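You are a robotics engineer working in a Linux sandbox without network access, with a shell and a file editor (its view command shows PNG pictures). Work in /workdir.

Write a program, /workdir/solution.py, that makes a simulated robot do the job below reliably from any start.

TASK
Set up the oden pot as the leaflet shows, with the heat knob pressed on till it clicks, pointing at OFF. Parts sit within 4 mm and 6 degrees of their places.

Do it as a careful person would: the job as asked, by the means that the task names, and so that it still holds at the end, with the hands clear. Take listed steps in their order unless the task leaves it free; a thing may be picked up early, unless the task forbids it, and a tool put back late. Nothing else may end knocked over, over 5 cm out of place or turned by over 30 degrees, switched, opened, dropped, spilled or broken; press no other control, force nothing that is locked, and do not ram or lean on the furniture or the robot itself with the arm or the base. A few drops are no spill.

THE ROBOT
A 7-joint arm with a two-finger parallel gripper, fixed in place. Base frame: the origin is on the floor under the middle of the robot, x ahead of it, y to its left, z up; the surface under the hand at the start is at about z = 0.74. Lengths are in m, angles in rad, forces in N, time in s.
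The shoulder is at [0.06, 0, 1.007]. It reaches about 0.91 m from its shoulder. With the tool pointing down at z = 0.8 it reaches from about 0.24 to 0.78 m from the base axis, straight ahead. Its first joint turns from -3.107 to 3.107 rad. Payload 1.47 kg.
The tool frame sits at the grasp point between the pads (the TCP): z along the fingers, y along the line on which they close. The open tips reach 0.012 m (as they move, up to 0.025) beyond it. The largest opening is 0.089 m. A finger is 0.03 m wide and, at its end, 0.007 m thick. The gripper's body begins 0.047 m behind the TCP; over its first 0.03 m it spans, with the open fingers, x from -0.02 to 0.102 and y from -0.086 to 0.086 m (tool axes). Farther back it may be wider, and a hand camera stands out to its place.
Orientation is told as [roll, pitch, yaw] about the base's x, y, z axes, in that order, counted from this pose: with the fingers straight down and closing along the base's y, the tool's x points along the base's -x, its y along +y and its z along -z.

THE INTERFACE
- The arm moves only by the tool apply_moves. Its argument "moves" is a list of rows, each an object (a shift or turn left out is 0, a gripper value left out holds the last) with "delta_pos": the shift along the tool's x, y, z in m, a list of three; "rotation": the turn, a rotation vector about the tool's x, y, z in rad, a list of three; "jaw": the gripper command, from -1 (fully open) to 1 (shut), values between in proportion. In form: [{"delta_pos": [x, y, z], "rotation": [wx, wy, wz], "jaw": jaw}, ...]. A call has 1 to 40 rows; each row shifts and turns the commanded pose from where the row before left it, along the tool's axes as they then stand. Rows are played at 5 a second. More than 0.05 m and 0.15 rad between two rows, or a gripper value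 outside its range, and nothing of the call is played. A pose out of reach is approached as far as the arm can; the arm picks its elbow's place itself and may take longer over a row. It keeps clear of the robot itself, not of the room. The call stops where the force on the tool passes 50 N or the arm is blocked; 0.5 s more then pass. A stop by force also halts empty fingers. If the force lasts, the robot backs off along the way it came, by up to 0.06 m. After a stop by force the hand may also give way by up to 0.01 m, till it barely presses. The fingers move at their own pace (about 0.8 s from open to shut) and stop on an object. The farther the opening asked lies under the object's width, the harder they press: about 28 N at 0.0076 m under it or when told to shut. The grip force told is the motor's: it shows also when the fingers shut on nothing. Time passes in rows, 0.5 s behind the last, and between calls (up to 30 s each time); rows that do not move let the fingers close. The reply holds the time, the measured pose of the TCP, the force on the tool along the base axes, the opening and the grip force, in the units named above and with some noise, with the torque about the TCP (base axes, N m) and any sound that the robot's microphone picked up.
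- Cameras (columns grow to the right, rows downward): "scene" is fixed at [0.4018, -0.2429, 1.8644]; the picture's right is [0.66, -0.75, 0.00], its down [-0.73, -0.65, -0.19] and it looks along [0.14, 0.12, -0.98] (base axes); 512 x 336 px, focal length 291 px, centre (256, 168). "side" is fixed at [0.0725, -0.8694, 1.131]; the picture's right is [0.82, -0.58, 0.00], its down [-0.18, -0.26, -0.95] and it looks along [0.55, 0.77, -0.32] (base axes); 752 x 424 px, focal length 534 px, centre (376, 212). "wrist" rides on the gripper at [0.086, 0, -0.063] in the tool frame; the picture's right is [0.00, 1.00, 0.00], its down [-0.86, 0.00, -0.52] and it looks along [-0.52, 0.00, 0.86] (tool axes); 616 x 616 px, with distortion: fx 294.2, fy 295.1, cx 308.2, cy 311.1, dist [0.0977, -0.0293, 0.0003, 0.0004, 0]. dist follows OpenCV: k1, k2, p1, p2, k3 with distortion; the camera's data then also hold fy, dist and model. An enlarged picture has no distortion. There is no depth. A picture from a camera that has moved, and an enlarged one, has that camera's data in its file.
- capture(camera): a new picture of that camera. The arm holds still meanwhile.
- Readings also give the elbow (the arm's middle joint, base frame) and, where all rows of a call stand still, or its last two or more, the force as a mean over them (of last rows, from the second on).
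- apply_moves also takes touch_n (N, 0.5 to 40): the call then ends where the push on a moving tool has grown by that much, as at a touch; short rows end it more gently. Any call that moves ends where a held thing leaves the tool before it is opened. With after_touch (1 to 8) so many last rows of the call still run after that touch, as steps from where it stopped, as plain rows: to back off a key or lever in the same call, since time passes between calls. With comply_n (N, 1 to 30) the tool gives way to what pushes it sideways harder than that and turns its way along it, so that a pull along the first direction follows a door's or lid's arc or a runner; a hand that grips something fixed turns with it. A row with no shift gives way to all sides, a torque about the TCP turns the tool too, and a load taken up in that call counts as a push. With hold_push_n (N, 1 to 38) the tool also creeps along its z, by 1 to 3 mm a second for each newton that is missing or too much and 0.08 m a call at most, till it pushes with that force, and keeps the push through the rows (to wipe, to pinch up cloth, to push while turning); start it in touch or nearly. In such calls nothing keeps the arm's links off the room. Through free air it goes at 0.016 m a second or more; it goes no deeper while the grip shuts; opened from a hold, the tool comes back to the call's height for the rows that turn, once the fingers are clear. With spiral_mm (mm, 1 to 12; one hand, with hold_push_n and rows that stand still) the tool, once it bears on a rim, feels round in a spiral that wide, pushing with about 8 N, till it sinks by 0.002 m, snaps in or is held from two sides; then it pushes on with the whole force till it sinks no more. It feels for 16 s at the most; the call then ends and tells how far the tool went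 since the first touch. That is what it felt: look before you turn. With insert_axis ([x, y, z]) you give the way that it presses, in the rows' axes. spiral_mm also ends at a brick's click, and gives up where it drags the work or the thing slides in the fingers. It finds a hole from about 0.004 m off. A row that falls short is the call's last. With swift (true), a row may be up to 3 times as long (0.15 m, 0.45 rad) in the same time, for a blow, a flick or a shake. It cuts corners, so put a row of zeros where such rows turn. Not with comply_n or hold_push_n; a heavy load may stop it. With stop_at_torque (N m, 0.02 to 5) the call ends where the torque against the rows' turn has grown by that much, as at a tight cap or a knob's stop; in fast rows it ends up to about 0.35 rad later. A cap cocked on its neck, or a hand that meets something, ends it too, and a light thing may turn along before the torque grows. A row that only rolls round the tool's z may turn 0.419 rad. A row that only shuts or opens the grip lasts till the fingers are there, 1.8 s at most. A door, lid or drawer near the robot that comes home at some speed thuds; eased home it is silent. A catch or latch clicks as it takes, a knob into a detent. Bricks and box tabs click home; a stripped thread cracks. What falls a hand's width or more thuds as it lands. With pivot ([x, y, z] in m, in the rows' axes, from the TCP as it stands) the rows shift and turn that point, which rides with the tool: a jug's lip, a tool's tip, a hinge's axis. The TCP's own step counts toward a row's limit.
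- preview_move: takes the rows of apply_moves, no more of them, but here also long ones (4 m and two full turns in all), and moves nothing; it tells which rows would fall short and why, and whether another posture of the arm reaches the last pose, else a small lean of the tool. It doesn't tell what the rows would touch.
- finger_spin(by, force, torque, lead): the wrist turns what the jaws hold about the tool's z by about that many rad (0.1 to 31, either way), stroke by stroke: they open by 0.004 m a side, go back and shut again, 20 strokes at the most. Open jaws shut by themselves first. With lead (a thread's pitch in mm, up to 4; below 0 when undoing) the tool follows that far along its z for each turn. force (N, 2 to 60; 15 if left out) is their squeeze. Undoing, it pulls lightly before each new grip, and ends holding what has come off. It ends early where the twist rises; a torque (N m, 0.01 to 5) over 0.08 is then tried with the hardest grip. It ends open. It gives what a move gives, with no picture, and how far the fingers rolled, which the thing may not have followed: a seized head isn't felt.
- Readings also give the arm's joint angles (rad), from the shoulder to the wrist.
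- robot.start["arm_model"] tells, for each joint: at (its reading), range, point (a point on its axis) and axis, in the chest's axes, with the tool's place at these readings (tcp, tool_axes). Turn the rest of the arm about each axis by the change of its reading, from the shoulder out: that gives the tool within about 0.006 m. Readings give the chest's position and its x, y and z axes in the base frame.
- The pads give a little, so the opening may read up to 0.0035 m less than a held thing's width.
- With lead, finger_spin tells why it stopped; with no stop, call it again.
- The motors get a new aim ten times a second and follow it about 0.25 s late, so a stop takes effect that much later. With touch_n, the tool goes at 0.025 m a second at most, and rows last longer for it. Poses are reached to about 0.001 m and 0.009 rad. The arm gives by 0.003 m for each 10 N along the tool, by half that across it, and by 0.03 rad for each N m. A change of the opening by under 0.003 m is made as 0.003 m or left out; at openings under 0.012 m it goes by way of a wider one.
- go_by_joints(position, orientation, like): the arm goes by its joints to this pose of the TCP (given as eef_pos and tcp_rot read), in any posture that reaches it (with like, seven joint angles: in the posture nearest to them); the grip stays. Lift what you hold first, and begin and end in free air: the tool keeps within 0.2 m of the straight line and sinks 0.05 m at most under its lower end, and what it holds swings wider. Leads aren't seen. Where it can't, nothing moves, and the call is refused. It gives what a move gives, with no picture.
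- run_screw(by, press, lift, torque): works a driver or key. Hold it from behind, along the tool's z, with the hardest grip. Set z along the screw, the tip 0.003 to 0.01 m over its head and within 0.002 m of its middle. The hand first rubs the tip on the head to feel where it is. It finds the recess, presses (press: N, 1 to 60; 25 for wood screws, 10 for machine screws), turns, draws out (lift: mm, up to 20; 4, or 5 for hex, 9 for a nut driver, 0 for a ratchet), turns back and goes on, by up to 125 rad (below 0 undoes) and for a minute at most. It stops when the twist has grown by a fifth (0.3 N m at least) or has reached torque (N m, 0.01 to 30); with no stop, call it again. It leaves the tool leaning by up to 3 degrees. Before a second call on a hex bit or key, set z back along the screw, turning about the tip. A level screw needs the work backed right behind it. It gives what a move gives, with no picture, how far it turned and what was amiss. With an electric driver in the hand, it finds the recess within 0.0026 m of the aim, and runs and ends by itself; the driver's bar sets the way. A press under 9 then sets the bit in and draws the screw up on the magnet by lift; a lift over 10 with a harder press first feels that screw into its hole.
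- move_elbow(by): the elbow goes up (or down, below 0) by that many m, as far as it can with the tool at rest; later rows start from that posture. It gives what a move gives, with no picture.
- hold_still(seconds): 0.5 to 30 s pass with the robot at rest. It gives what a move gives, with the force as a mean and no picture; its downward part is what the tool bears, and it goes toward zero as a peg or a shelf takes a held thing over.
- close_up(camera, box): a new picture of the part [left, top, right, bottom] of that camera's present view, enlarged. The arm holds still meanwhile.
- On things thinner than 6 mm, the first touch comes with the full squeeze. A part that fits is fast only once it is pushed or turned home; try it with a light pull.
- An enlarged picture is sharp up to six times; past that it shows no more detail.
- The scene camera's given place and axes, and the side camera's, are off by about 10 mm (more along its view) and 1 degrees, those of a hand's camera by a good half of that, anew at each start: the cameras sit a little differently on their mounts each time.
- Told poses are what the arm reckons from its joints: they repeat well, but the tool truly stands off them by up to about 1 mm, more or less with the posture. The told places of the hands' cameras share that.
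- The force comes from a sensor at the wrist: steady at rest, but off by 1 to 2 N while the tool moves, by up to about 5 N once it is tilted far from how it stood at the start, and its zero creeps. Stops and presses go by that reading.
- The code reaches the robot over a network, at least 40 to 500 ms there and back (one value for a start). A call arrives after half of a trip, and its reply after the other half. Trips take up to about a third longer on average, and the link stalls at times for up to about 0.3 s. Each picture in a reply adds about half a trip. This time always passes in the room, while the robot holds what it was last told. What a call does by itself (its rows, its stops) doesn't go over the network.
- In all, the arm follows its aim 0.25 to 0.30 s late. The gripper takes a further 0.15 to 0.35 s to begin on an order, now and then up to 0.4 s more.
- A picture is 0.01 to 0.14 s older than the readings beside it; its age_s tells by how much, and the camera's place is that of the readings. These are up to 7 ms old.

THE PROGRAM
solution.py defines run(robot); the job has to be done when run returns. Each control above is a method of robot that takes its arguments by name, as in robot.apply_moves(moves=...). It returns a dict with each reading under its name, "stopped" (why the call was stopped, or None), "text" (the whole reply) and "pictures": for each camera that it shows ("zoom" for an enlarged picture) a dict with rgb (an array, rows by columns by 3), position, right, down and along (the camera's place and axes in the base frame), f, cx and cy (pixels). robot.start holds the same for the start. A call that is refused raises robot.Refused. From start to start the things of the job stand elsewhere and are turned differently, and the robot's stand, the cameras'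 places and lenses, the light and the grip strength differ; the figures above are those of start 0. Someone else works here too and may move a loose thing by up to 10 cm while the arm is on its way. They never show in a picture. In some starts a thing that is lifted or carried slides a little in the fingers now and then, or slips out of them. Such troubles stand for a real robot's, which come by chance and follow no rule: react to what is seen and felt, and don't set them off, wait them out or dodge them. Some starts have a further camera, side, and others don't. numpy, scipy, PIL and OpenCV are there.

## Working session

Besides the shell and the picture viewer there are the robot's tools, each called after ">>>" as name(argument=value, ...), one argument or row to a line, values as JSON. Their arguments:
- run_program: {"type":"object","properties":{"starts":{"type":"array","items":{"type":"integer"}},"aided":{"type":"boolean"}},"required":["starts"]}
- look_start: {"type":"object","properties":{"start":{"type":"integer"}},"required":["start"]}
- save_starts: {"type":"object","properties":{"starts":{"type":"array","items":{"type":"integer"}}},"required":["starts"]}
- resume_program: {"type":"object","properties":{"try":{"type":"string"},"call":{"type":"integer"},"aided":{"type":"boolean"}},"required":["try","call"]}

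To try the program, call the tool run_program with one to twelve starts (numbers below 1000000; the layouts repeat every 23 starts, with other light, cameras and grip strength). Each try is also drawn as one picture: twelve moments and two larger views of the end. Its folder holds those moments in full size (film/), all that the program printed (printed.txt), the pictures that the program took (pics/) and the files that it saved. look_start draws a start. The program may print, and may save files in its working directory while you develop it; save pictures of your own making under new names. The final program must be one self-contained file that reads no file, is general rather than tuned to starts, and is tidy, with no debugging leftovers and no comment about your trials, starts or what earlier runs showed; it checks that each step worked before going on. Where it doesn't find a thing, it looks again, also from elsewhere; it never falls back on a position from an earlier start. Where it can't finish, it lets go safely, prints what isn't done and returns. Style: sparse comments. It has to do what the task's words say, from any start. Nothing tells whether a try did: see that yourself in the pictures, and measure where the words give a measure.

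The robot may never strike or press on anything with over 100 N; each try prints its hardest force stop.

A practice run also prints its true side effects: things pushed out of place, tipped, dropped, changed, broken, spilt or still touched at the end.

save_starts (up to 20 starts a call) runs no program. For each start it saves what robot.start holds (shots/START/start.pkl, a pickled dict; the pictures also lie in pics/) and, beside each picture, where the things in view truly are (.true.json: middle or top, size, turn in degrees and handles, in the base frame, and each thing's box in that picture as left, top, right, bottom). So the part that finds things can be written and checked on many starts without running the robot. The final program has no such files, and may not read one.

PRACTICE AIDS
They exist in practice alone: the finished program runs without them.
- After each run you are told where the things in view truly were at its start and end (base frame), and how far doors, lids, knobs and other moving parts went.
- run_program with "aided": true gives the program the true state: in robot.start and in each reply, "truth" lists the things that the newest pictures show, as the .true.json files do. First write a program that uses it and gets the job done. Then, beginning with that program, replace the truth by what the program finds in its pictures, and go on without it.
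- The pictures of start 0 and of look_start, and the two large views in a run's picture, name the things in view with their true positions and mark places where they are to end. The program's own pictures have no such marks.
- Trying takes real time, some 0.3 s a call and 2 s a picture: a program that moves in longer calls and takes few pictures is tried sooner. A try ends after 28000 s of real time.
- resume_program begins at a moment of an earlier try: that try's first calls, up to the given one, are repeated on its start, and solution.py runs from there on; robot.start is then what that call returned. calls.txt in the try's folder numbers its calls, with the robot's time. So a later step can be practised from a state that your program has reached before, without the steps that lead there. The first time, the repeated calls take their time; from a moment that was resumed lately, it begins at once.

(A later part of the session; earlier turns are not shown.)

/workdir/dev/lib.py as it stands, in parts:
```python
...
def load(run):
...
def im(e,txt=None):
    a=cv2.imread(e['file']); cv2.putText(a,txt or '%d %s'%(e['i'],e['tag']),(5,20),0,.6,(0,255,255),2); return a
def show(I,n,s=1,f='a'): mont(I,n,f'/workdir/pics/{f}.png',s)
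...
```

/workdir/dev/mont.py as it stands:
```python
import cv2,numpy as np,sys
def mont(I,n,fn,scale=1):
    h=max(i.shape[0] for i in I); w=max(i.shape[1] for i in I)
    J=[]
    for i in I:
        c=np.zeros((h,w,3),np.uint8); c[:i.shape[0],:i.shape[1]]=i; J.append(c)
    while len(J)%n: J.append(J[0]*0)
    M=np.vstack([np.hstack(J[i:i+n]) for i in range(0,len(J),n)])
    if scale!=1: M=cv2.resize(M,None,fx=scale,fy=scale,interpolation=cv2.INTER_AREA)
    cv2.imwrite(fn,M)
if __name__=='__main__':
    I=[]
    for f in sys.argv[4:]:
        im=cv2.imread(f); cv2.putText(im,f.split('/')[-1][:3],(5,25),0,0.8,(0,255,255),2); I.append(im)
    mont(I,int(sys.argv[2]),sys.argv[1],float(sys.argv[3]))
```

```bash
cd /workdir/dev; python chk.py 032 | cut -c1-170
```

```text
032_start246 OK worst (2.1, 'pierced lid') (0.0, 'tofu basket') snap maxF 23
     101/32 heat knob: measure free s2.66 q0.77 moved [-0.2 -0.3 0.3] err [-0.8 0. -0.1] y0.1 t1/0
     131/39 inner pan: true up [-1.3 -0.15] -0.0
      !! 232 apply_moves None stopped in row 5: it sank and bears again, or is held from two sides; the commanded pose is now the measured one
     232/58 short divider: spiral [ 0.7 3.42 43.65] : [-0.0, 0.0001, 1.007] chest axes: [[1.0, 0.0, 0.0], [0.0, 1.0, 0.0], [0.0, 0.0, 1.0]] stopped in row 
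      !! 238 apply_moves None stopped in row 5: it sank and bears again, or is held from two sides; the commanded pose is now the measured one
     238/58 short divider: spiral [-0.8 -3.8 2.15] : [-0.0, 0.0001, 1.007] chest axes: [[1.0, 0.0, 0.0], [0.0, 1.0, 0.0], [0.0, 0.0, 1.0]] stopped in row 5
      !! 310 apply_moves None stopped in row 5: it sank and bears again, or is held from two sides; the commanded pose is now the measured one
     310/67 short divider: spiral [ 2.12 3.98 48.75] : [-0.0, 0.0001, 1.007] chest axes: [[1.0, 0.0, 0.0], [0.0, 1.0, 0.0], [0.0, 0.0, 1.0]] stopped in row
      !! 316 apply_moves None stopped in row 5: it sank and bears again, or is held from two sides; the commanded pose is now the measured one
     316/67 short divider: spiral [-2.1 0. 42.55] , 0.0001, 1.007] chest axes: [[1.0, 0.0, -0.0001], [0.0, 1.0, 0.0], [0.0001, 0.0, 1.0]] stopped in row 5:
     321/67 short divider: TROUBLE it does not go in
     359/74 short divider: measure free s1.45 q0.57 moved [ -0.2 -2.4 -11.5] err [-0.1 -0.3 -0. ] y-0.1 t0/0
     503/107 sake warmer: true up [-0.89 -1.06] -0.0
     523/113 mustard pot: fetch [ 0. 0. nan 15. 46. 66. 0. 0. 0.] [ 0.81 -0.44 0.78 0.13 -0.48 0.26] -> [ 0.65 -0.42 0.78 0.12 -0.49 0.24]
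     557/123 mustard pot: measure free s2.28 q0.88 moved [-0.7 0.5 1.5] err [-0.4 0.4 1.1] y-0.0 t0/0
     569/125 pierced lid: refit s0.00 q0.30 moved [-1.4 -1. 0. ] err [-3.3 -0.2 -0. ] y-0.5 t0/0 <<<
032_start249 FAIL(10) ['tofu basket d241 z-33 y63 t139', 'pierced lid d417 z-89 y98 t0', 'plain lid d373 z-89 y-30 t0', 'sake warmer d168 z-28 y0 t0', 'mustard pot d535 z
     110/31 inner pan: true up [-1.59 -0.72] -0.0
     248/68 short divider: measure free s1.80 q0.76 moved [ 0.1 0.3 -0.5] err [ 0. -0. -0.5] y0.4 t0/0
     252/70 tofu basket: fetch [ 0. 0. 1.57 8. 56. 84. 0.3 0.5 0. ] [ 0.62 -0.07 0.77 0. -0. -0.53] -> [ 0.63 -0.06 0.77 0. 0. -0.73]
      !! 285 apply_moves thud stopped in row 9: the held thing left the tool; the commanded pose is now the measured one
     285/75 tofu basket: TROUBLE it slipped out of the fingers
     296/78 tofu basket: find s0.77 q0.71 err [209.9 100.9 5.5] y-18.8 t0/139 <<<
     296/78 tofu basket: find fallen s1.75 q0.56 err [ 4.6 1. 16.6] y0.5 t17/139 <<<
     308/84 tofu basket: measure free s1.19 q0.36 moved [-0.5 -1.5 2. ] err [ 5. 0.5 18.9] y0.6 t15/139 <<<
     325/88 tofu basket: find s0.86 q0.73 err [209.4 99.7 5.5] y-18.5 t0/139 <<<
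     325/88 tofu basket: find fallen s1.98 q0.71 err [ 0.4 -0.2 -1. ] y-5.9 t137/139 <<<
     339/94 tofu basket: measure free s1.83 q0.63 moved [-0.5 0.6 1.1] err [ 0.3 -0.2 -0.2] y-0.6 t138/139
     344/96 tofu basket: push [-0.04 -0.01 0. ] from [ 0.66 -0.01 0.77 0. 0. -1.39] False
     366/102 tofu basket: measure free s2.05 q0.59 moved [-1.3 0.5 0.1] err [-0. 0.2 -0.1] y-3.1 t138/139
     366/102 tofu basket: push [-0.02 0.01 0. ] from [ 0.68 -0.15 0.77 0.03 -0.2 2.6 ] False
     388/108 tofu basket: measure free s1.65 q0.52 moved [ 15.5 -11.5 -0.3] err [ 0.3 0.2 -0.5] y2.1 t138/139
     388/108 tofu basket: push [-0.02 0.01 0. ] from [ 0.68 -0.15 0.77 0.03 -0.2 2.61] False
     413/114 tofu basket: measure free s1.60 q0.53 moved [ 14.5 -11.5 0.4] err [-0.2 0.1 0.3] y0.3 t137/139
     413/114 tofu basket: push [-0.02 0.01 0. ] from [ 0.62 -0.09 0.77 0. 0. -2.17] False
     436/120 tofu basket: measure free s2.03 q0.59 moved [ 0.9 -1. -0.4] err [ 0.3 -0.9 -0.3] y0.7 t138/139
     436/120 tofu basket: push [-0.02 0.01 0. ] from [ 0.67 -0.13 0.77 0.03 -0.2 2.63] False
     459/126 tofu basket: measure free s1.96 q0.54 moved [ 15.8 -12.6 0.6] err [ 0.5 -0.2 0. ] y-4.4 t139/139 <<<
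     459/126 tofu basket: push [-0.02 0.01 0. ] from [ 0.66 -0.13 0.77 0.03 -0.2 2.63] False
     481/132 tofu basket: measure free s1.69 q0.52 moved [ 16.1 -11.3 0.3] err [ 0.7 -0.1 0. ] y-4.8 t140/139 <<<
     481/132 tofu basket: push [-0.02 0.01 0. ] from [ 0.61 -0.07 0.77 0. 0. -2.15] False
     502/138 tofu basket: measure free s2.05 q0.55 moved [ 0.2 -1. -0.9] err [ 0.1 -0.1 -0.8] y2.7 t139/139
     502/138 tofu basket: push [ 0.02 -0.01 0. ] from [ 0.48 0.08 0.8 0. 0. -0.66] False
     523/144 tofu basket: measure free s2.09 q0.63 moved [-1.2 6.6 0.3] err [-0.2 -0.4 0.2] y-1.2 t137/139
     523/144 tofu basket: push [-0.02 0.01 0. ] from [ 0.6 -0.06 0.77 0. 0. -2.16] False
     545/150 tofu basket: measure free s1.97 q0.59 moved [ 0.8 -0.6 -0.2] err [-0.2 0.2 -0.4] y1.6 t138/139
     545/150 tofu basket: push [0.01 0.02 0. ] from [ 0.5 -0.09 0.77 0. 0. -0.5 ] False
     568/156 tofu basket: measure free s1.77 q0.57 moved [-1.5 -7.4 -0.1] err [ 0. -0.5 -0.3] y1.3 t138/139
     568/156 tofu basket: push [-0.02 0.01 0. ] from [ 0.64 -0.07 0.77 0.02 -0.2 -2.1 ] False
     593/162 tofu basket: measure free s1.77 q0.56 moved [ 16.4 -10.3 0.6] err [-0. -0.6 0.3] y2.1 t138/139
     593/162 tofu basket: push [-0.02 0.01 0. ] from [ 0.64 -0.07 0.77 0.02 -0.2 -2.09] False
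     614/168 tofu basket: measure free s1.40 q0.37 moved [ 16.4 -11.4 1.9] err [-0.1 1.4 1.8] y-9.6 t139/139 <<<
     626/171 tofu basket: find s0.57 q0.31 err [ 9.9 -0.2 5.5] y-88.5 t0/139 <<<
     626/171 tofu basket: find fallen s2.47 q0.73 err [ 0.7 -0.2 -1.4] y1.2 t140/139
     641/177 tofu basket: measure free s1.97 q0.60 moved [ 0.1 -0. 0.9] err [-0.2 -0.5 0.4] y1.8 t137/139
     641/177 tofu basket: push [ 0. -0.02 0. ] from [ 0.53 0.14 0.81 -0.02 -0.2 -1.52] False
     664/183 tofu basket: measure free s1.91 q0.59 moved [ 0.5 0.4 -0.4] err [-0.5 -0.1 -0.2] y-0.3 t137/139
     664/183 tofu basket: push [-0.02 0.01 0. ] from [ 0.66 -0.07 0.77 0.02 -0.2 -2.02] False
     685/189 tofu basket: measure free s1.80 q0.55 moved [17.7 -9.7 0.7] err [ 0.1 0.3 -0.4] y-3.5 t140/139
     685/189 tofu basket: push [-0.02 0.01 0. ] from [ 0.66 -0.07 0.77 0.02 -0.2 -2.02] False
     706/195 tofu basket: measure free s1.57 q0.60 moved [ 17.7 -10.2 -0.2] err [-0.3 0.2 -0.4] y-5.1 t140/139 <<<
     706/195 tofu basket: push [-0.01 0.02 0. ] from [ 0.57 -0.08 0.77 0. 0. -1.23] False
     727/201 tofu basket: measure free s2.00 q0.59 moved [ 0.2 2.4 -0.3] err [-0.1 -0.8 0.1] y-1.5 t137/139
     727/201 tofu basket: push [-0.02 0.01 0. ] from [ 0.59 -0.02 0.77 0. 0. -2.09] False
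     750/207 tofu basket: measure free s1.86 q0.59 moved [-2.4 -1.3 -0.2] err [ 0.4 -0.9 -0.2] y3.0 t137/139
     750/207 tofu basket: push [0.02 0.01 0. ] from [ 0.47 0.06 0.81 0.01 -0.2 0.24] False
     not done (the tofu basket would not go into its place): tofu basket, pierced lid, plain lid, sake warmer, mustard pot
032_start250 OK worst (1.6, 'short divider') (1.0, 'heat knob') snap maxF 32
032_start251 OK worst (2.5, 'short divider') (0.0, 'tofu basket') snap maxF 27
      !! 53 apply_moves thud stopped in row 11: the held thing left the tool; the commanded pose is now the measured one
     53/19 heat knob: TROUBLE it slipped out of the fingers
     66/22 heat knob: find s0.14 q0.42 err [ 17. 222.5 -0.4] y-154.4 t0/180 <<<
     66/22 heat knob: find fallen s1.89 q0.78 err [-1.3 0.5 -0.4] y45.0 t180/180 <<<
     83/28 heat knob: measure free s1.85 q0.55 moved [0.6 0.1 0. ] err [-0.7 0.6 -0.4] y-135.0 t180/180 <<<
     87/30 heat knob: fetch [ 0. 0. nan 3. 34. 55. 0. 0.5 3.14] [ 0.6 -0.92 0.77 0. 0.4 0. ] -> [ 0.62 -0.99 0.76 0.98 -0.64 0.99]
     98/31 heat knob: hold s0.00 q0.68 moved [-1.1 -0.1 -0.7] err [-0.5 -0.7 -2.1] y-25.6 t90/91 <<<
     119/37 heat knob: measure free s2.35 q0.70 moved [-1.3 -3.1 2.7] err [-0.8 0.7 0.7] y82.7 t89/90 <<<
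     119/37 heat knob: fetch [ 0. 0. nan 4. 34. 55. 0. 0. 0.] [ 0.64 -0.94 0.77 -0.28 0.21 0.94] -> [ 0.65 -0.92 0.77 1.05 -0.58 1.06]
     130/38 heat knob: hold s0.00 q0.70 moved [ 0.4 -0.1 -1.6] err [ 0.3 -0.1 -2.3] y-7.8 t1/1 <<<
      !! 200 apply_moves None stopped in row 4: the held thing left the tool; the commanded pose is now the measured one
     200/51 inner pan: TROUBLE it slipped out of the fingers
     211/54 inner pan: find fallen s3.58 q0.84 err [-0.2 -0.2 -0. ] y-0.3 t0/0
     348/92 tofu basket: fetch [ 0. 0. 1.57 40. 4. 14. 0. 0. 0. ] [ 0.83 -0.73 0.81 -0.07 -0.6 -0.12] -> [ 0.65 -0.9 0.81 -0.17 -0.58 -0.28]
     423/108 pierced lid: true up [0.56 1.52] 0.1
     501/128 mustard pot: fetch [ 0. 0. nan 15. 46. 66. 0. 0. 0.] [ 0.82 -0.6 0.78 -0.13 -0.48 -0.26] -> [ 0.65 -0.6 0.78 -0.09 -0.49 -0.18]
032_start252 OK worst (3.2, 'pierced lid') (1.0, 'tofu basket') snap maxF 31
      !! 65 apply_moves None stopped in row 5: it sank and bears again, or is held from two sides; the commanded pose is now the measured one
     65/20 heat knob: spiral [-1.13 0.2 -0.19] 0.0001, 0.0001, 1.0069] chest axes: [[1.0, 0.0, 0.0], [0.0, 1.0, 0.0], [0.0, 0.0, 1.0]] stopped in row 5: it
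     233/62 pierced lid: doubted
     237/64 pierced lid: measure s0.11 q0.33 moved [ -8.7 -10.7 -0. ] err [-59.8 11.3 -0. ] y-91.4 t0/0 <<<
     251/70 pierced lid: measure free s-0.31 q0.20 moved [ 3.4 -32.3 0. ] err [-47.6 -10.3 0. ] y-0.2 t0/0 <<<
     262/73 pierced lid: find fallen s4.16 q0.85 err [-0. -0.8 0. ] y-0.4 t0/0
     266/75 tofu basket: fetch [ 0. 0. 0. 8. 56. 84. 0.3 0.5 0. ] [ 0.74 -0.75 0.77 0.02 -0.1 0.18] -> [ 0.66 -0.9 0.77 0.05 -0.09 0.51]
      !! 280 apply_moves None stopped in row 2: the force on the tool passed its limit at 61 N (the readings are from after the stop); the commanded pose i
     280/76 tofu basket: TROUBLE stopped in row 2: the force on the tool passed its limit at 61 N (the readings are from after the stop); the commanded pos
      !! 283 apply_moves None stopped in row 2: the force on the tool passed its limit at 84 N (the readings are from after the stop); the commanded pose i
     307/82 tofu basket: measure free s2.91 q0.70 moved [ 9.9 -3.5 -27.5] err [0.8 0.6 0.5] y0.5 t0/0
      !! 386 apply_moves None stopped in row 5: it sank and bears again, or is held from two sides; the commanded pose is now the measured one
     386/98 plain lid: spiral [ 1.82 0.5 -1.07] [1.0, 0.0, 0.0], [0.0, 1.0, 0.0], [0.0, 0.0, 1.0]] stops so far: 2, the hardest at 84 N stopped in row 5: i
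     395/101 plain lid: true up [-2.35 -1.13] -0.3
     445/114 mustard pot: fetch [ 0. 0. nan 15. 46. 66. 0. 0. 0.] [ 0.84 -0.63 0.78 -0. -0.6 0. ] -> [ 0.65 -0.66 0.78 -0.19 -0.57 -0.32]
032_start253 OK worst (3.4, 'short divider') (1.0, 'tofu basket') snap maxF 34
     242/65 tofu basket: true up [-0.13 1.66] -0.1
     341/90 sake warmer: true up [-0.86 1.43] -0.0
```

```bash
cd /workdir/dev; cat n.sh; cat tr.py; cat rel.py; sh n.sh 032_start252 262 310 | cut -c1-220; python - <<'E'
import pickle,numpy as np
L=pickle.load(open('/workdir/runs/032_start252/log.pkl','rb'))
for e in L[262:292]:
    print(e['n'],e['call'],e.get('t'),e.get('eef_pos'),e.get('tcp_rot'),e.get('force'),e.get('width'),(e.get('stopped') or '')[:70], e.get('heard'))
E
```

```text
# short notes of a run: n.sh run [from] [to]
grep -v -E 'heater: pot s0.00 q0.[5-9]|refit s0.00 q0.[5-9]|refit s0.00 q0.00|: error |lower h|: press |confirm s0.00 q0.[6-9]|: rival|: find s[0-9.]* q0.[6-9]' /workdir/runs/$1/dev.txt | awk -F/ -v a=${2:-0} -v b=${3:-9999} '{n=$1; sub(/^ +!! /,"",n); n=n+0; if (n>=a && n<=b) print}' | sed -E 's/ +/ /g; s/s0.00 //; s/; the commanded pose is now the measured one//' | cut -c1-${4:-165}
import pickle,sys,numpy as np
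from chk import GOAL
L=pickle.load(open('/workdir/runs/%s/log.pkl'%sys.argv[1],'rb')); names=sys.argv[2:]; last=None
for e in L:
    if 'world' not in e or 'truth' not in e: continue
    T={t['name']:t for t in e['truth']}; W=e['world']
    if 'oden heater' not in T or W[0][1] is None: continue
    H=T['oden heater']; a=np.arctan2(W[0][1][1,0],W[0][1][0,0]); R=np.array([[np.cos(a),np.sin(a)],[-np.sin(a),np.cos(a)]]); s=''
    for n in names:
        n=[k for k in GOAL if n in k][0]
        if n in T:
            d=R@(np.array(T[n]['centre'][:2])-H['centre'][:2])*1000-GOAL[n][0][:2]; p=[p for m,p in W if m==n][0]
            if np.abs(d).max()<15 and p is not None: s+='%s %.1f %.1f z%.0f (bel %.1f %.1f) | '%(n[:9],*d,T[n]['centre'][2]*1000-GOAL[n][0][2],*(R@(p[:2,3]-W[0][1][:2,3])*1000-GOAL[n][0][:2]))
    if s and s!=last: print(e['n'],s,'H',H['centre'][:2],np.round((W[0][1][:2,3]-H['centre'][:2])*1000,1))
    last=s
import pickle,sys,numpy as np
L=pickle.load(open('/workdir/runs/%s/log.pkl'%sys.argv[1],'rb')); name=sys.argv[2]; a,b=map(int,sys.argv[3:5]); last=None
np.set_printoptions(precision=1,suppress=True)
for e in L[a-1:b]:
    T=e.get('truth',[]); P=[t for t in T if t['name']=='inner pan']; H=[t for t in T if t['name']=='oden heater']
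    if not P or not H or 'eef_pos' not in e: continue
    P=P[0]; y=np.radians(H[0]['yaw']); R=np.array([[np.cos(y),np.sin(y),0],[-np.sin(y),np.cos(y),0],[0,0,1]])
    t=min([t for t in T if name in t['name']],key=lambda t:np.linalg.norm(np.array(t['centre'])-e['eef_pos']))
    s='%s y%d t%d size%s'%(R@(np.array(t['centre'])-P['centre'])*1000+[0,0,3],(t['yaw']-P['yaw']+45)%90-45,t['tilt'],t['size'])
    if s!=last: print(e['n'],e['call'][:5],s,'tool',R@(np.array(e['eef_pos'])-t['centre'])*1000,'f',R@e['force'],(e.get('stopped') or '')[15:40])
    last=s
262/73 pierced lid: find fallen s4.16 q0.85 err [-0. -0.8 0. ] y-0.4 t0/0
266/75 pierced lid: measure s3.02 q0.97 moved [-0.2 0.3 -0. ] err [-0.2 -0.4 -0. ] y-0.3 t0/0
266/75 tofu basket: fetch [ 0. 0. 0. 8. 56. 84. 0.3 0.5 0. ] [ 0.74 -0.75 0.77 0.02 -0.1 0.18] -> [ 0.66 -0.9 0.77 0.05 -0.09 0.51]
 !! 280 apply_moves None stopped in row 2: the force on the tool passed its limit at 61 N (the readings are from after the stop)
280/76 tofu basket: TROUBLE stopped in row 2: the force on the tool passed its limit at 61 N (the readings are from after the stop)
 !! 283 apply_moves None stopped in row 2: the force on the tool passed its limit at 84 N (the readings are from after the stop)
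288/76 tofu basket: lowered h 58.7 spot [46.52 19.37 0.87]
298/78 oden heater: unwind [ 0.39 0.24 -1.02 1.31 0.2 1.71 -0.14]
307/82 tofu basket: measure free s2.91 q0.70 moved [ 9.9 -3.5 -27.5] err [0.8 0.6 0.5] y0.5 t0/0
307/82 tofu basket: final [ 0. 0. 1.57 40. 4. 14. 0. 0. 0. ] [ 0.68 -0.89 0.8 -0. -0. -1.07] -> [ 0.5 -0.07 0.83 0. -0. 1.53]
263 apply_moves 417.1 [0.5544, -0.3509, 0.9059] [0.004, -0.002, 2.522] [0.2, -0.7, 0.6] 0.0888  None
264 apply_moves 418.0 [0.5546, -0.3506, 0.906] [0.003, 0.0, 2.525] [0.2, -0.5, 0.6] 0.0888  None
265 capture None None None None None  None
266 close_up None None None None None  None
267 apply_moves 421.4 [0.5546, -0.3506, 0.906] [0.003, 0.0, 2.525] [0.2, -0.7, 0.5] 0.0839  None
268 apply_moves 423.0 [0.6, -0.5048, 0.8388] [0.003, 0.099, 2.576] [-0.3, -0.7, 1.1] 0.0839  None
269 apply_moves 423.9 [0.5993, -0.5052, 0.839] [0.003, 0.101, 2.576] [0.2, -0.8, 0.8] 0.0839  None
270 apply_moves 424.8 [0.5997, -0.5047, 0.8365] [0.003, 0.1, 2.568] [0.1, -0.9, 0.7] 0.0839  None
271 apply_moves 425.6 [0.5994, -0.5049, 0.8384] [-0.005, 0.103, 2.566] [-0.1, -1.0, 0.8] 0.0839  None
272 capture None None None None None  None
273 apply_moves 426.7 [0.5993, -0.5049, 0.8383] [-0.005, 0.103, 2.566] [0.1, -1.1, 0.7] 0.0839  None
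274 apply_moves 429.9 [0.5987, -0.5041, 0.7728] [-0.005, 0.101, 2.566] [0.1, -0.8, 0.6] 0.0839  None
275 apply_moves 430.8 [0.5995, -0.5048, 0.771] [-0.005, 0.101, 2.566] [0.2, -0.8, 0.9] 0.0839  None
276 apply_moves 433.2 [0.5993, -0.5051, 0.7715] [-0.005, 0.101, 2.567] [0.4, -0.6, 1.2] 0.0559  None
277 apply_moves 434.4 [0.5991, -0.5048, 0.7871] [-0.005, 0.103, 2.567] [0.0, -0.7, -0.3] 0.0559  None
278 apply_moves 437.3 [0.4702, -0.52, 0.817] [0.002, 0.126, 2.752] [-4.2, 7.0, 30.1] 0.0499  None
279 apply_moves 438.2 [0.4702, -0.5201, 0.817] [0.002, 0.126, 2.754] [-3.9, 6.7, 30.1] 0.0499  None
280 apply_moves 439.3 [0.4707, -0.5203, 0.8165] [0.0, 0.126, 2.756] [0.8, -0.3, 2.9] 0.0499 stopped in row 2: the force on the tool passed its limit at 61 N (the  None
281 apply_moves 441.1 [0.4709, -0.5214, 0.8166] [0.002, 0.126, 2.75] [-2.5, 1.7, 29.4] 0.0499  None
282 apply_moves 441.9 [0.4714, -0.5223, 0.8167] [0.004, 0.127, 2.749] [-1.7, -0.4, 28.9] 0.0499  None
283 apply_moves 443.1 [0.471, -0.521, 0.8115] [0.007, 0.124, 2.751] [-0.8, -0.9, 2.8] 0.0499 stopped in row 2: the force on the tool passed its limit at 84 N (the  None
284 hold_still 444.2 [0.4723, -0.5226, 0.8147] [0.007, 0.126, 2.749] [0.2, -0.3, 0.2] 0.0499  None
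285 apply_moves 445.9 [0.4724, -0.5228, 0.7987] [0.007, 0.128, 2.749] [0.2, -0.8, 1.1] 0.0499 stopped in row 4: the force on the tool changed by as much as was aske None
286 apply_moves 446.8 [0.4724, -0.5228, 0.7987] [0.007, 0.128, 2.749] [0.0, -0.6, 2.7] 0.0499  None
287 hold_still 447.9 [0.4724, -0.5229, 0.7987] [0.007, 0.128, 2.749] [0.4, -1.4, 3.3] 0.0499  None
288 apply_moves 448.7 [0.4723, -0.5227, 0.7987] [0.005, 0.127, 2.749] [0.6, -1.3, 1.6] 0.0499  None
289 apply_moves 450.6 [0.4724, -0.5227, 0.7977] [0.009, 0.135, 2.749] [-0.1, -0.6, 0.5] 0.0839  None
290 apply_moves 451.4 [0.4724, -0.5228, 0.7976] [0.009, 0.135, 2.749] [-0.1, -0.7, 0.6] 0.0839  None
291 apply_moves 452.3 [0.4724, -0.5228, 0.7976] [0.009, 0.135, 2.749] [-0.1, -0.5, 0.6] 0.0839  None
292 apply_moves 458.4 [0.4763, -0.5199, 0.8991] [-0.007, 0.0, 0.738] [0.6, -0.6, 0.3] 0.0839  None
```

View /workdir/runs/032_start252/film.png

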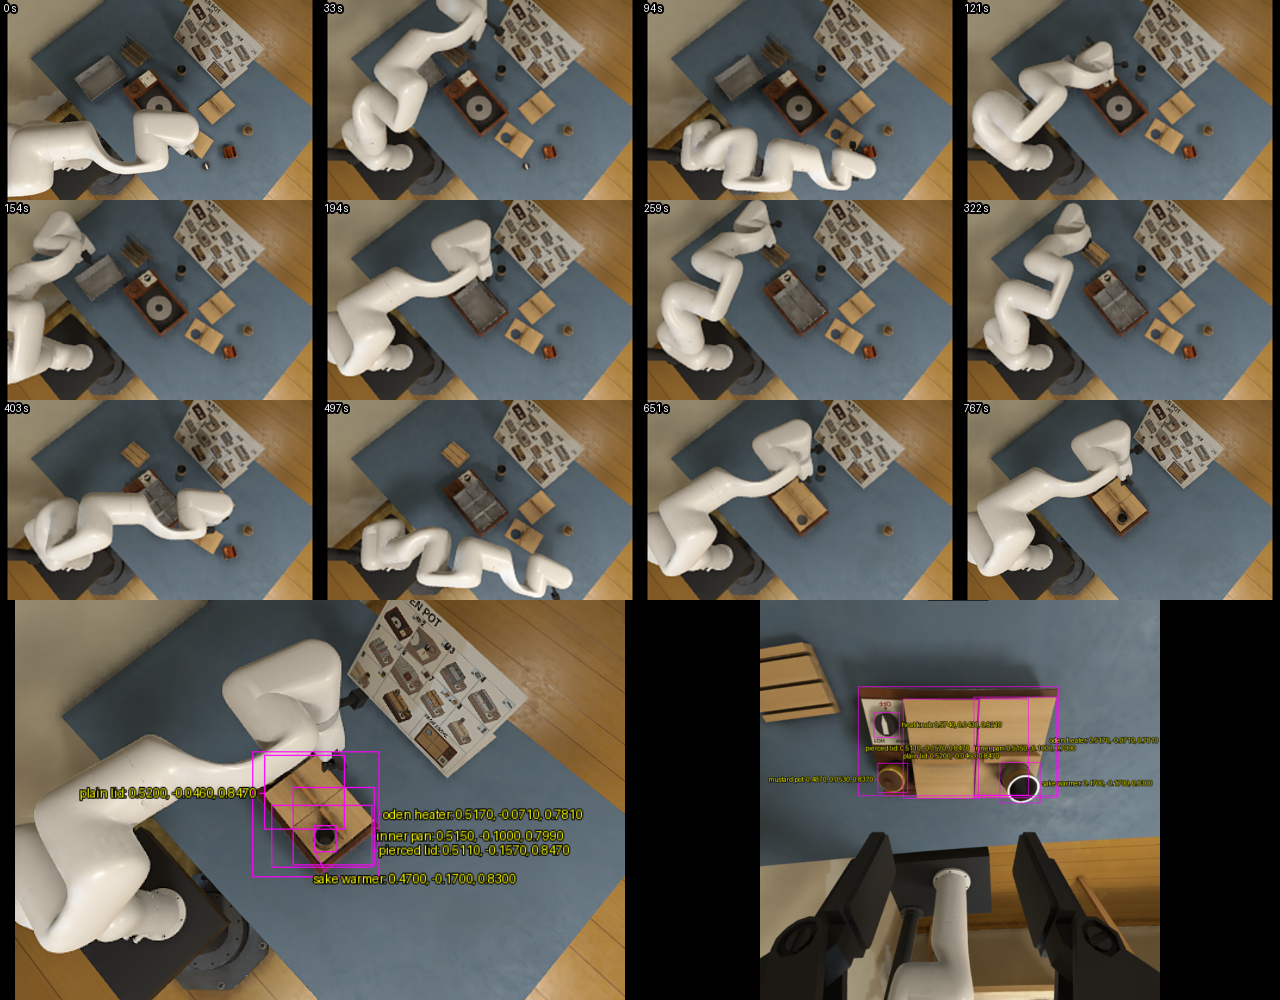

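```bash
cd /workdir/dev; cat > t34.py <<'E'
from lib import *
P=load('032_start249')
I=[im(P[i]) for i in (89,90,91,92,93,94)]
I=[cv2.resize(a,(500,500)) for a in I]
if os.path.exists('/workdir/pics/a.png'): os.remove('/workdir/pics/a.png')
show(I,3)
E
python t34.py; sh n.sh 032_start246 215 365 200 ; grep 'lower h' /workdir/runs/032_start246/dev.txt | sed -n 1,40p; python rel.py 032_start246 'short' 222 325 | cut -c1-200
```

```text
222/58 short divider: lowered h 50.4 spot [45.01 -5.99 -0.42]
231/58 short divider: lowered h 50.5 spot [-15.92 -13.63 0.05]
 !! 232 apply_moves None stopped in row 5: it sank and bears again, or is held from two sides
232/58 short divider: spiral [ 0.7 3.42 43.65] : [-0.0, 0.0001, 1.007] chest axes: [[1.0, 0.0, 0.0], [0.0, 1.0, 0.0], [0.0, 0.0, 1.0]] stopped in row 5: it sank and bears again, or is held from two si
237/58 short divider: lowered h 42.3 spot [-3.75 1.54 0.06]
 !! 238 apply_moves None stopped in row 5: it sank and bears again, or is held from two sides
238/58 short divider: spiral [-0.8 -3.8 2.15] : [-0.0, 0.0001, 1.007] chest axes: [[1.0, 0.0, 0.0], [0.0, 1.0, 0.0], [0.0, 0.0, 1.0]] stopped in row 5: it sank and bears again, or is held from two sid
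240/58 short divider: lowered h 2.2 spot [0. 0. 0.]
248/61 short divider: check free 0.52 q0.56 moved [-0.1 -3.3 -5. ] err [-1.5 0.1 -0.5] y-0.4 t0/2
257/65 divider stand: stand s4.91 q0.92 moved [-0.2 0. -0. ] err [-0.5 -0.3 -0. ] y-0.5 t0/0
257/65 short divider: measure s2.99 q0.85 moved [ 0.7 -0.6 0.2] err [-1.1 -0.5 0.1] y-0.4 t5/4
257/65 short divider: final [-28. 0. 1.57 30. 3. 15. 0. 0. 0. ] [0.66 0.31 0.81 0. 0. 1.39] -> [ 0.4 -0.33 0.82 -0. -0. -0.88]
279/67 short divider: lowered h 62.9 spot [-54.81 13.43 -0.06]
285/67 short divider: lowered h 53.9 spot [75.23 13.72 -0.72]
291/67 short divider: lowered h 58.9 spot [-43.17 9.35 -0.49]
297/67 short divider: lowered h 54.6 spot [93.89 9.58 -0.61]
303/67 short divider: lowered h 54.3 spot [113.12 9.48 -1.02]
309/67 short divider: lowered h 54.7 spot [-4.98 20.47 -0.02]
 !! 310 apply_moves None stopped in row 5: it sank and bears again, or is held from two sides
310/67 short divider: spiral [ 2.12 3.98 48.75] : [-0.0, 0.0001, 1.007] chest axes: [[1.0, 0.0, 0.0], [0.0, 1.0, 0.0], [0.0, 0.0, 1.0]] stopped in row 5: it sank and bears again, or is held from two s
315/67 short divider: lowered h 48.9 spot [69.75 17.52 -1.64]
 !! 316 apply_moves None stopped in row 5: it sank and bears again, or is held from two sides
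316/67 short divider: spiral [-2.1 0. 42.55] , 0.0001, 1.007] chest axes: [[1.0, 0.0, -0.0001], [0.0, 1.0, 0.0], [0.0001, 0.0, 1.0]] stopped in row 5: it sank and bears again, or is held from two side
321/67 short divider: lowered h 42.5 spot [49.13 2.25 -1.55]
321/67 short divider: TROUBLE it does not go in
344/68 short divider: lowered h 11.5 spot [56.02 -3.08 -0.17]
359/74 short divider: measure free s1.45 q0.57 moved [ -0.2 -2.4 -11.5] err [-0.1 -0.3 -0. ] y-0.1 t0/0
359/74 short divider: final [-28. 0. 1.57 30. 3. 15. 0. 0. 0. ] [0.52 0.41 0.79 0. 0. 1.16] -> [ 0.4 -0.33 0.82 -0. -0. -0.88]
212/58 short divider: lower h 62.5 f [0.17 1.44 3.33]
218/58 short divider: lower h 62.0 f [0.06 0.78 0.53]
221/58 short divider: lower h 50.4 f [-0.65 -0.14  3.34]
227/58 short divider: lower h 50.5 f [1.65 1.85 0.78]
230/58 short divider: lower h 50.5 f [-1.86  2.01  3.69]
236/58 short divider: lower h 42.3 f [-0.51  0.17  3.08]
278/67 short divider: lower h 62.9 f [-0.34  0.31  3.6 ]
284/67 short divider: lower h 53.9 f [-0.47 -0.34  3.34]
290/67 short divider: lower h 58.9 f [-1.32  2.53  2.17]
296/67 short divider: lower h 54.6 f [ 1.17 -2.5   2.58]
302/67 short divider: lower h 54.3 f [ 0.13 -0.39  3.34]
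308/67 short divider: lower h 54.7 f [-1.62  3.89  2.6 ]
314/67 short divider: lower h 48.9 f [-0.22 -0.32  3.36]
320/67 short divider: lower h 42.5 f [-0.52 -0.3   3.66]
331/68 short divider: lower h 18.5 f [ 0.17 -0.14  0.25]
334/68 short divider: lower h 17.6 f [ 0.14 -0.11  0.04]
337/68 short divider: lower h 14.9 f [ 0.09 -0.08  1.02]
340/68 short divider: lower h 13.8 f [ 0.18 -0.13 -0.1 ]
343/68 short divider: lower h 11.5 f [0.35 0.36 2.97]
222 apply [35.5  0.9 45. ] y0 t7 size[0.152, 0.003, 0.056] tool [ -0.6 -26.3  31.7] f [ 0.2 -0.7  0.7] 
223 apply [34.5  1.3 47. ] y0 t7 size[0.152, 0.003, 0.056] tool [ -0.1 -26.2  31.8] f [-0.6  0.3 -2.3] 
224 apply [35.8  1.9 49. ] y0 t7 size[0.152, 0.003, 0.056] tool [ -0.7 -26.8  32.5] f [-0.   3.1 -1. ] 
225 apply [36.7  1.5 45. ] y0 t7 size[0.152, 0.003, 0.056] tool [ -0.9 -26.6  31.8] f [ 0.6  0.4 -1.5] 4: the force on the tool 
232 apply [36.7  1.5 39. ] y1 t5 size[0.152, 0.003, 0.056] tool [  0.7 -27.4  31. ] f [ 0.1 -0.  -0.9] 5: it sank and bears agai
233 apply [36.7  1.5 40. ] y0 t5 size[0.152, 0.003, 0.056] tool [  0.9 -27.5  31.1] f [-0.1  0.3 -0.7] 
234 apply [36.7  1.5 38. ] y0 t5 size[0.152, 0.003, 0.056] tool [  0.4 -27.5  30.6] f [ 0.5 -0.6 -2.9] 3: the force on the tool 
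236 hold_ [36.4  0.6 38. ] y0 t5 size[0.152, 0.003, 0.056] tool [  0.6 -26.6  30.4] f [-0.3  0.1  2.5] 
237 apply [36.7  1.5 38. ] y0 t5 size[0.152, 0.003, 0.056] tool [  0.5 -27.5  30.4] f [-1.8 -1.2  0.9] 
238 apply [35.5  0.9 -0. ] y0 t2 size[0.152, 0.003, 0.056] tool [ -1.  -29.7  28.5] f [ 0.5 -0.3  0.5] 5: it sank and bears agai
241 apply [36.4  0.6 -0. ] y0 t2 size[0.152, 0.003, 0.056] tool [ -2.1 -29.4  28.5] f [ 0.4 -0.1  0.1] 
249 apply [313.7 168.9 -18. ] y-13 t4 size[0.152, 0.003, 0.056] tool [-35.    8.  116.1] f [ 0.6 -0.1 -0.1] 
265 apply [311.5 168.6 -18. ] y-13 t0 size[0.152, 0.003, 0.056] tool [ 5.2 28.2 27.1] f [ 0.1 -0.   0.1] 
266 apply [311.5 168.6  -3. ] y-13 t0 size[0.152, 0.003, 0.056] tool [ 4.8 27.4 27.3] f [ 0.4 -0.  -1. ] 
267 apply [ 0.6 10.4 88. ] y24 t9 size[0.152, 0.003, 0.056] tool [ 10.2 -24.5  34.5] f [ 0.2  0.  -0.8] 
268 apply [-36.4  -0.6  80. ] y-1 t8 size[0.152, 0.003, 0.056] tool [ -0.6 -26.9  33.8] f [ 0.3 -0.3 -0.7] 
270 apply [-35.5  -0.9  81. ] y0 t8 size[0.152, 0.003, 0.056] tool [ -0.2 -26.4  34. ] f [ 0.4 -0.  -0.9] 
271 apply [-36.7  -1.5  81. ] y-1 t8 size[0.152, 0.003, 0.056] tool [ -0.2 -27.4  33.4] f [ 0.4  0.1 -0.9] 
273 apply [-37.7  -1.2  80. ] y0 t9 size[0.152, 0.003, 0.056] tool [  0.6 -26.3  34.1] f [ 0.4  0.2 -0.8] 
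274 apply [-35.8  -1.9  81. ] y0 t8 size[0.152, 0.003, 0.056] tool [  0.  -26.6  34.1] f [ 0.4  0.1 -1. ] 
276 apply [-35.8  -1.9  55. ] y0 t8 size[0.152, 0.003, 0.056] tool [  0.2 -26.7  34.2] f [ 0.3  0.2 -0.1] 5: the force on the tool 
277 apply [-34.9  -2.2  55. ] y0 t8 size[0.152, 0.003, 0.056] tool [ -0.6 -26.5  34. ] f [0.3 0.2 1.9] 
279 apply [-35.5  -0.9  55. ] y0 t8 size[0.152, 0.003, 0.056] tool [ -0.3 -27.1  34.1] f [ 0.3 -0.2  0.4] 
280 apply [-35.8  -1.9  59. ] y0 t8 size[0.152, 0.003, 0.056] tool [  0.3 -27.   33.6] f [ 0.3  0.1 -1. ] 
281 apply [-37.3  -0.2  60. ] y0 t8 size[0.152, 0.003, 0.056] tool [ -0.2 -26.6  33.7] f [ 0.4 -0.  -1. ] 
282 apply [-35.7   1.3  47. ] y0 t8 size[0.152, 0.003, 0.056] tool [ -0.6 -27.   33.2] f [ 0.9 -0.5 -2.1] 7: the force on the tool 
286 apply [-34.4   1.9  51. ] y0 t8 size[0.152, 0.003, 0.056] tool [ -0.7 -27.3  33.3] f [ 0.6  1.4 -0.4] 
287 apply [-36.7   1.6  51. ] y1 t9 size[0.152, 0.003, 0.056] tool [  0.4 -26.7  34.1] f [-0.2  4.  -0.5] 
289 apply [-36.3   2.6  50. ] y1 t9 size[0.152, 0.003, 0.056] tool [ -0.  -27.   34.6] f [-0.2  3.   1.2] 
292 apply [-36.7   1.6  54. ] y1 t9 size[0.152, 0.003, 0.056] tool [  0.1 -26.6  34.5] f [ 0.5  0.  -1.2] 
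293 apply [-35.4   2.2  56. ] y1 t8 size[0.152, 0.003, 0.056] tool [ -0.1 -26.9  33.3] f [ 0.6 -0.1 -1.2] 
294 apply [-35.4   2.2  47. ] y1 t8 size[0.152, 0.003, 0.056] tool [ -0.4 -27.1  33.9] f [ 0.5 -0.8 -0.9] 5: the force on the tool 
296 hold_ [-35.7   1.3  47. ] y1 t8 size[0.152, 0.003, 0.056] tool [ -0.5 -27.1  33.9] f [ 0.6 -2.7  1.6] 
298 apply [-36.7   1.6  51. ] y1 t8 size[0.152, 0.003, 0.056] tool [  0.3 -26.7  33.9] f [ 0.5  0.  -1. ] 
299 apply [-36.7   1.6  52. ] y1 t8 size[0.152, 0.003, 0.056] tool [ -0.8 -27.3  33.8] f [ 0.4 -0.1 -1.1] 
300 apply [-35.7   1.3  47. ] y1 t8 size[0.152, 0.003, 0.056] tool [ -0.1 -27.4  33.6] f [ 1.1 -0.6 -1. ] 4: the force on the tool 
304 apply [-35.4   2.2  47. ] y1 t8 size[0.152, 0.003, 0.056] tool [ -0.  -26.7  33.7] f [ 1.2 -0.1 -5.1] 
305 apply [-35.7   1.3  51. ] y1 t8 size[0.152, 0.003, 0.056] tool [  0.3 -26.6  33.6] f [ 0.4  3.9 -1.4] 
306 apply [-34.4   1.9  47. ] y1 t8 size[0.152, 0.003, 0.056] tool [ -0.4 -27.2  34. ] f [0.6 3.8 0. ] 4: the force on the tool 
310 apply [-34.8   1.   43. ] y2 t6 size[0.152, 0.003, 0.056] tool [  0.7 -27.5  32.1] f [ 0.6 -0.5  0.1] 5: it sank and bears agai
311 apply [-34.8   1.   43. ] y1 t6 size[0.152, 0.003, 0.056] tool [  0.6 -27.3  32.3] f [ 0.9 -0.8 -2.2] 
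313 apply [-34.8   1.   43. ] y2 t6 size[0.152, 0.003, 0.056] tool [  0.7 -27.4  32.2] f [ 0.1 -0.   2.3] 
316 apply [-34.8   1.   37. ] y1 t5 size[0.152, 0.003, 0.056] tool [  0.3 -28.4  31.9] f [ 1.6 -2.  -2.2] 5: it sank and bears agai
322 apply [160.2 212.  132. ] y-27 t9 size[0.152, 0.003, 0.056] tool [11.6 23.4 34.8] f [ 1.  -0.2 -0.6] 
323 apply [167.5 226.4  25. ] y-20 t9 size[0.152, 0.003, 0.056] tool [ 8.3 25.5 35.2] f [ 0.3 -0.  -0.4] 
324 apply [167.5 226.4  26. ] y-20 t9 size[0.152, 0.003, 0.056] tool [ 8.3 25.5 34.6] f [ 0.3 -0.1 -0.4] 
325 apply [167.2 225.4  23. ] y-20 t9 size[0.152, 0.003, 0.056] tool [ 8.1 25.  35.1] f [ 0.5  0.1 -0.6] 
```

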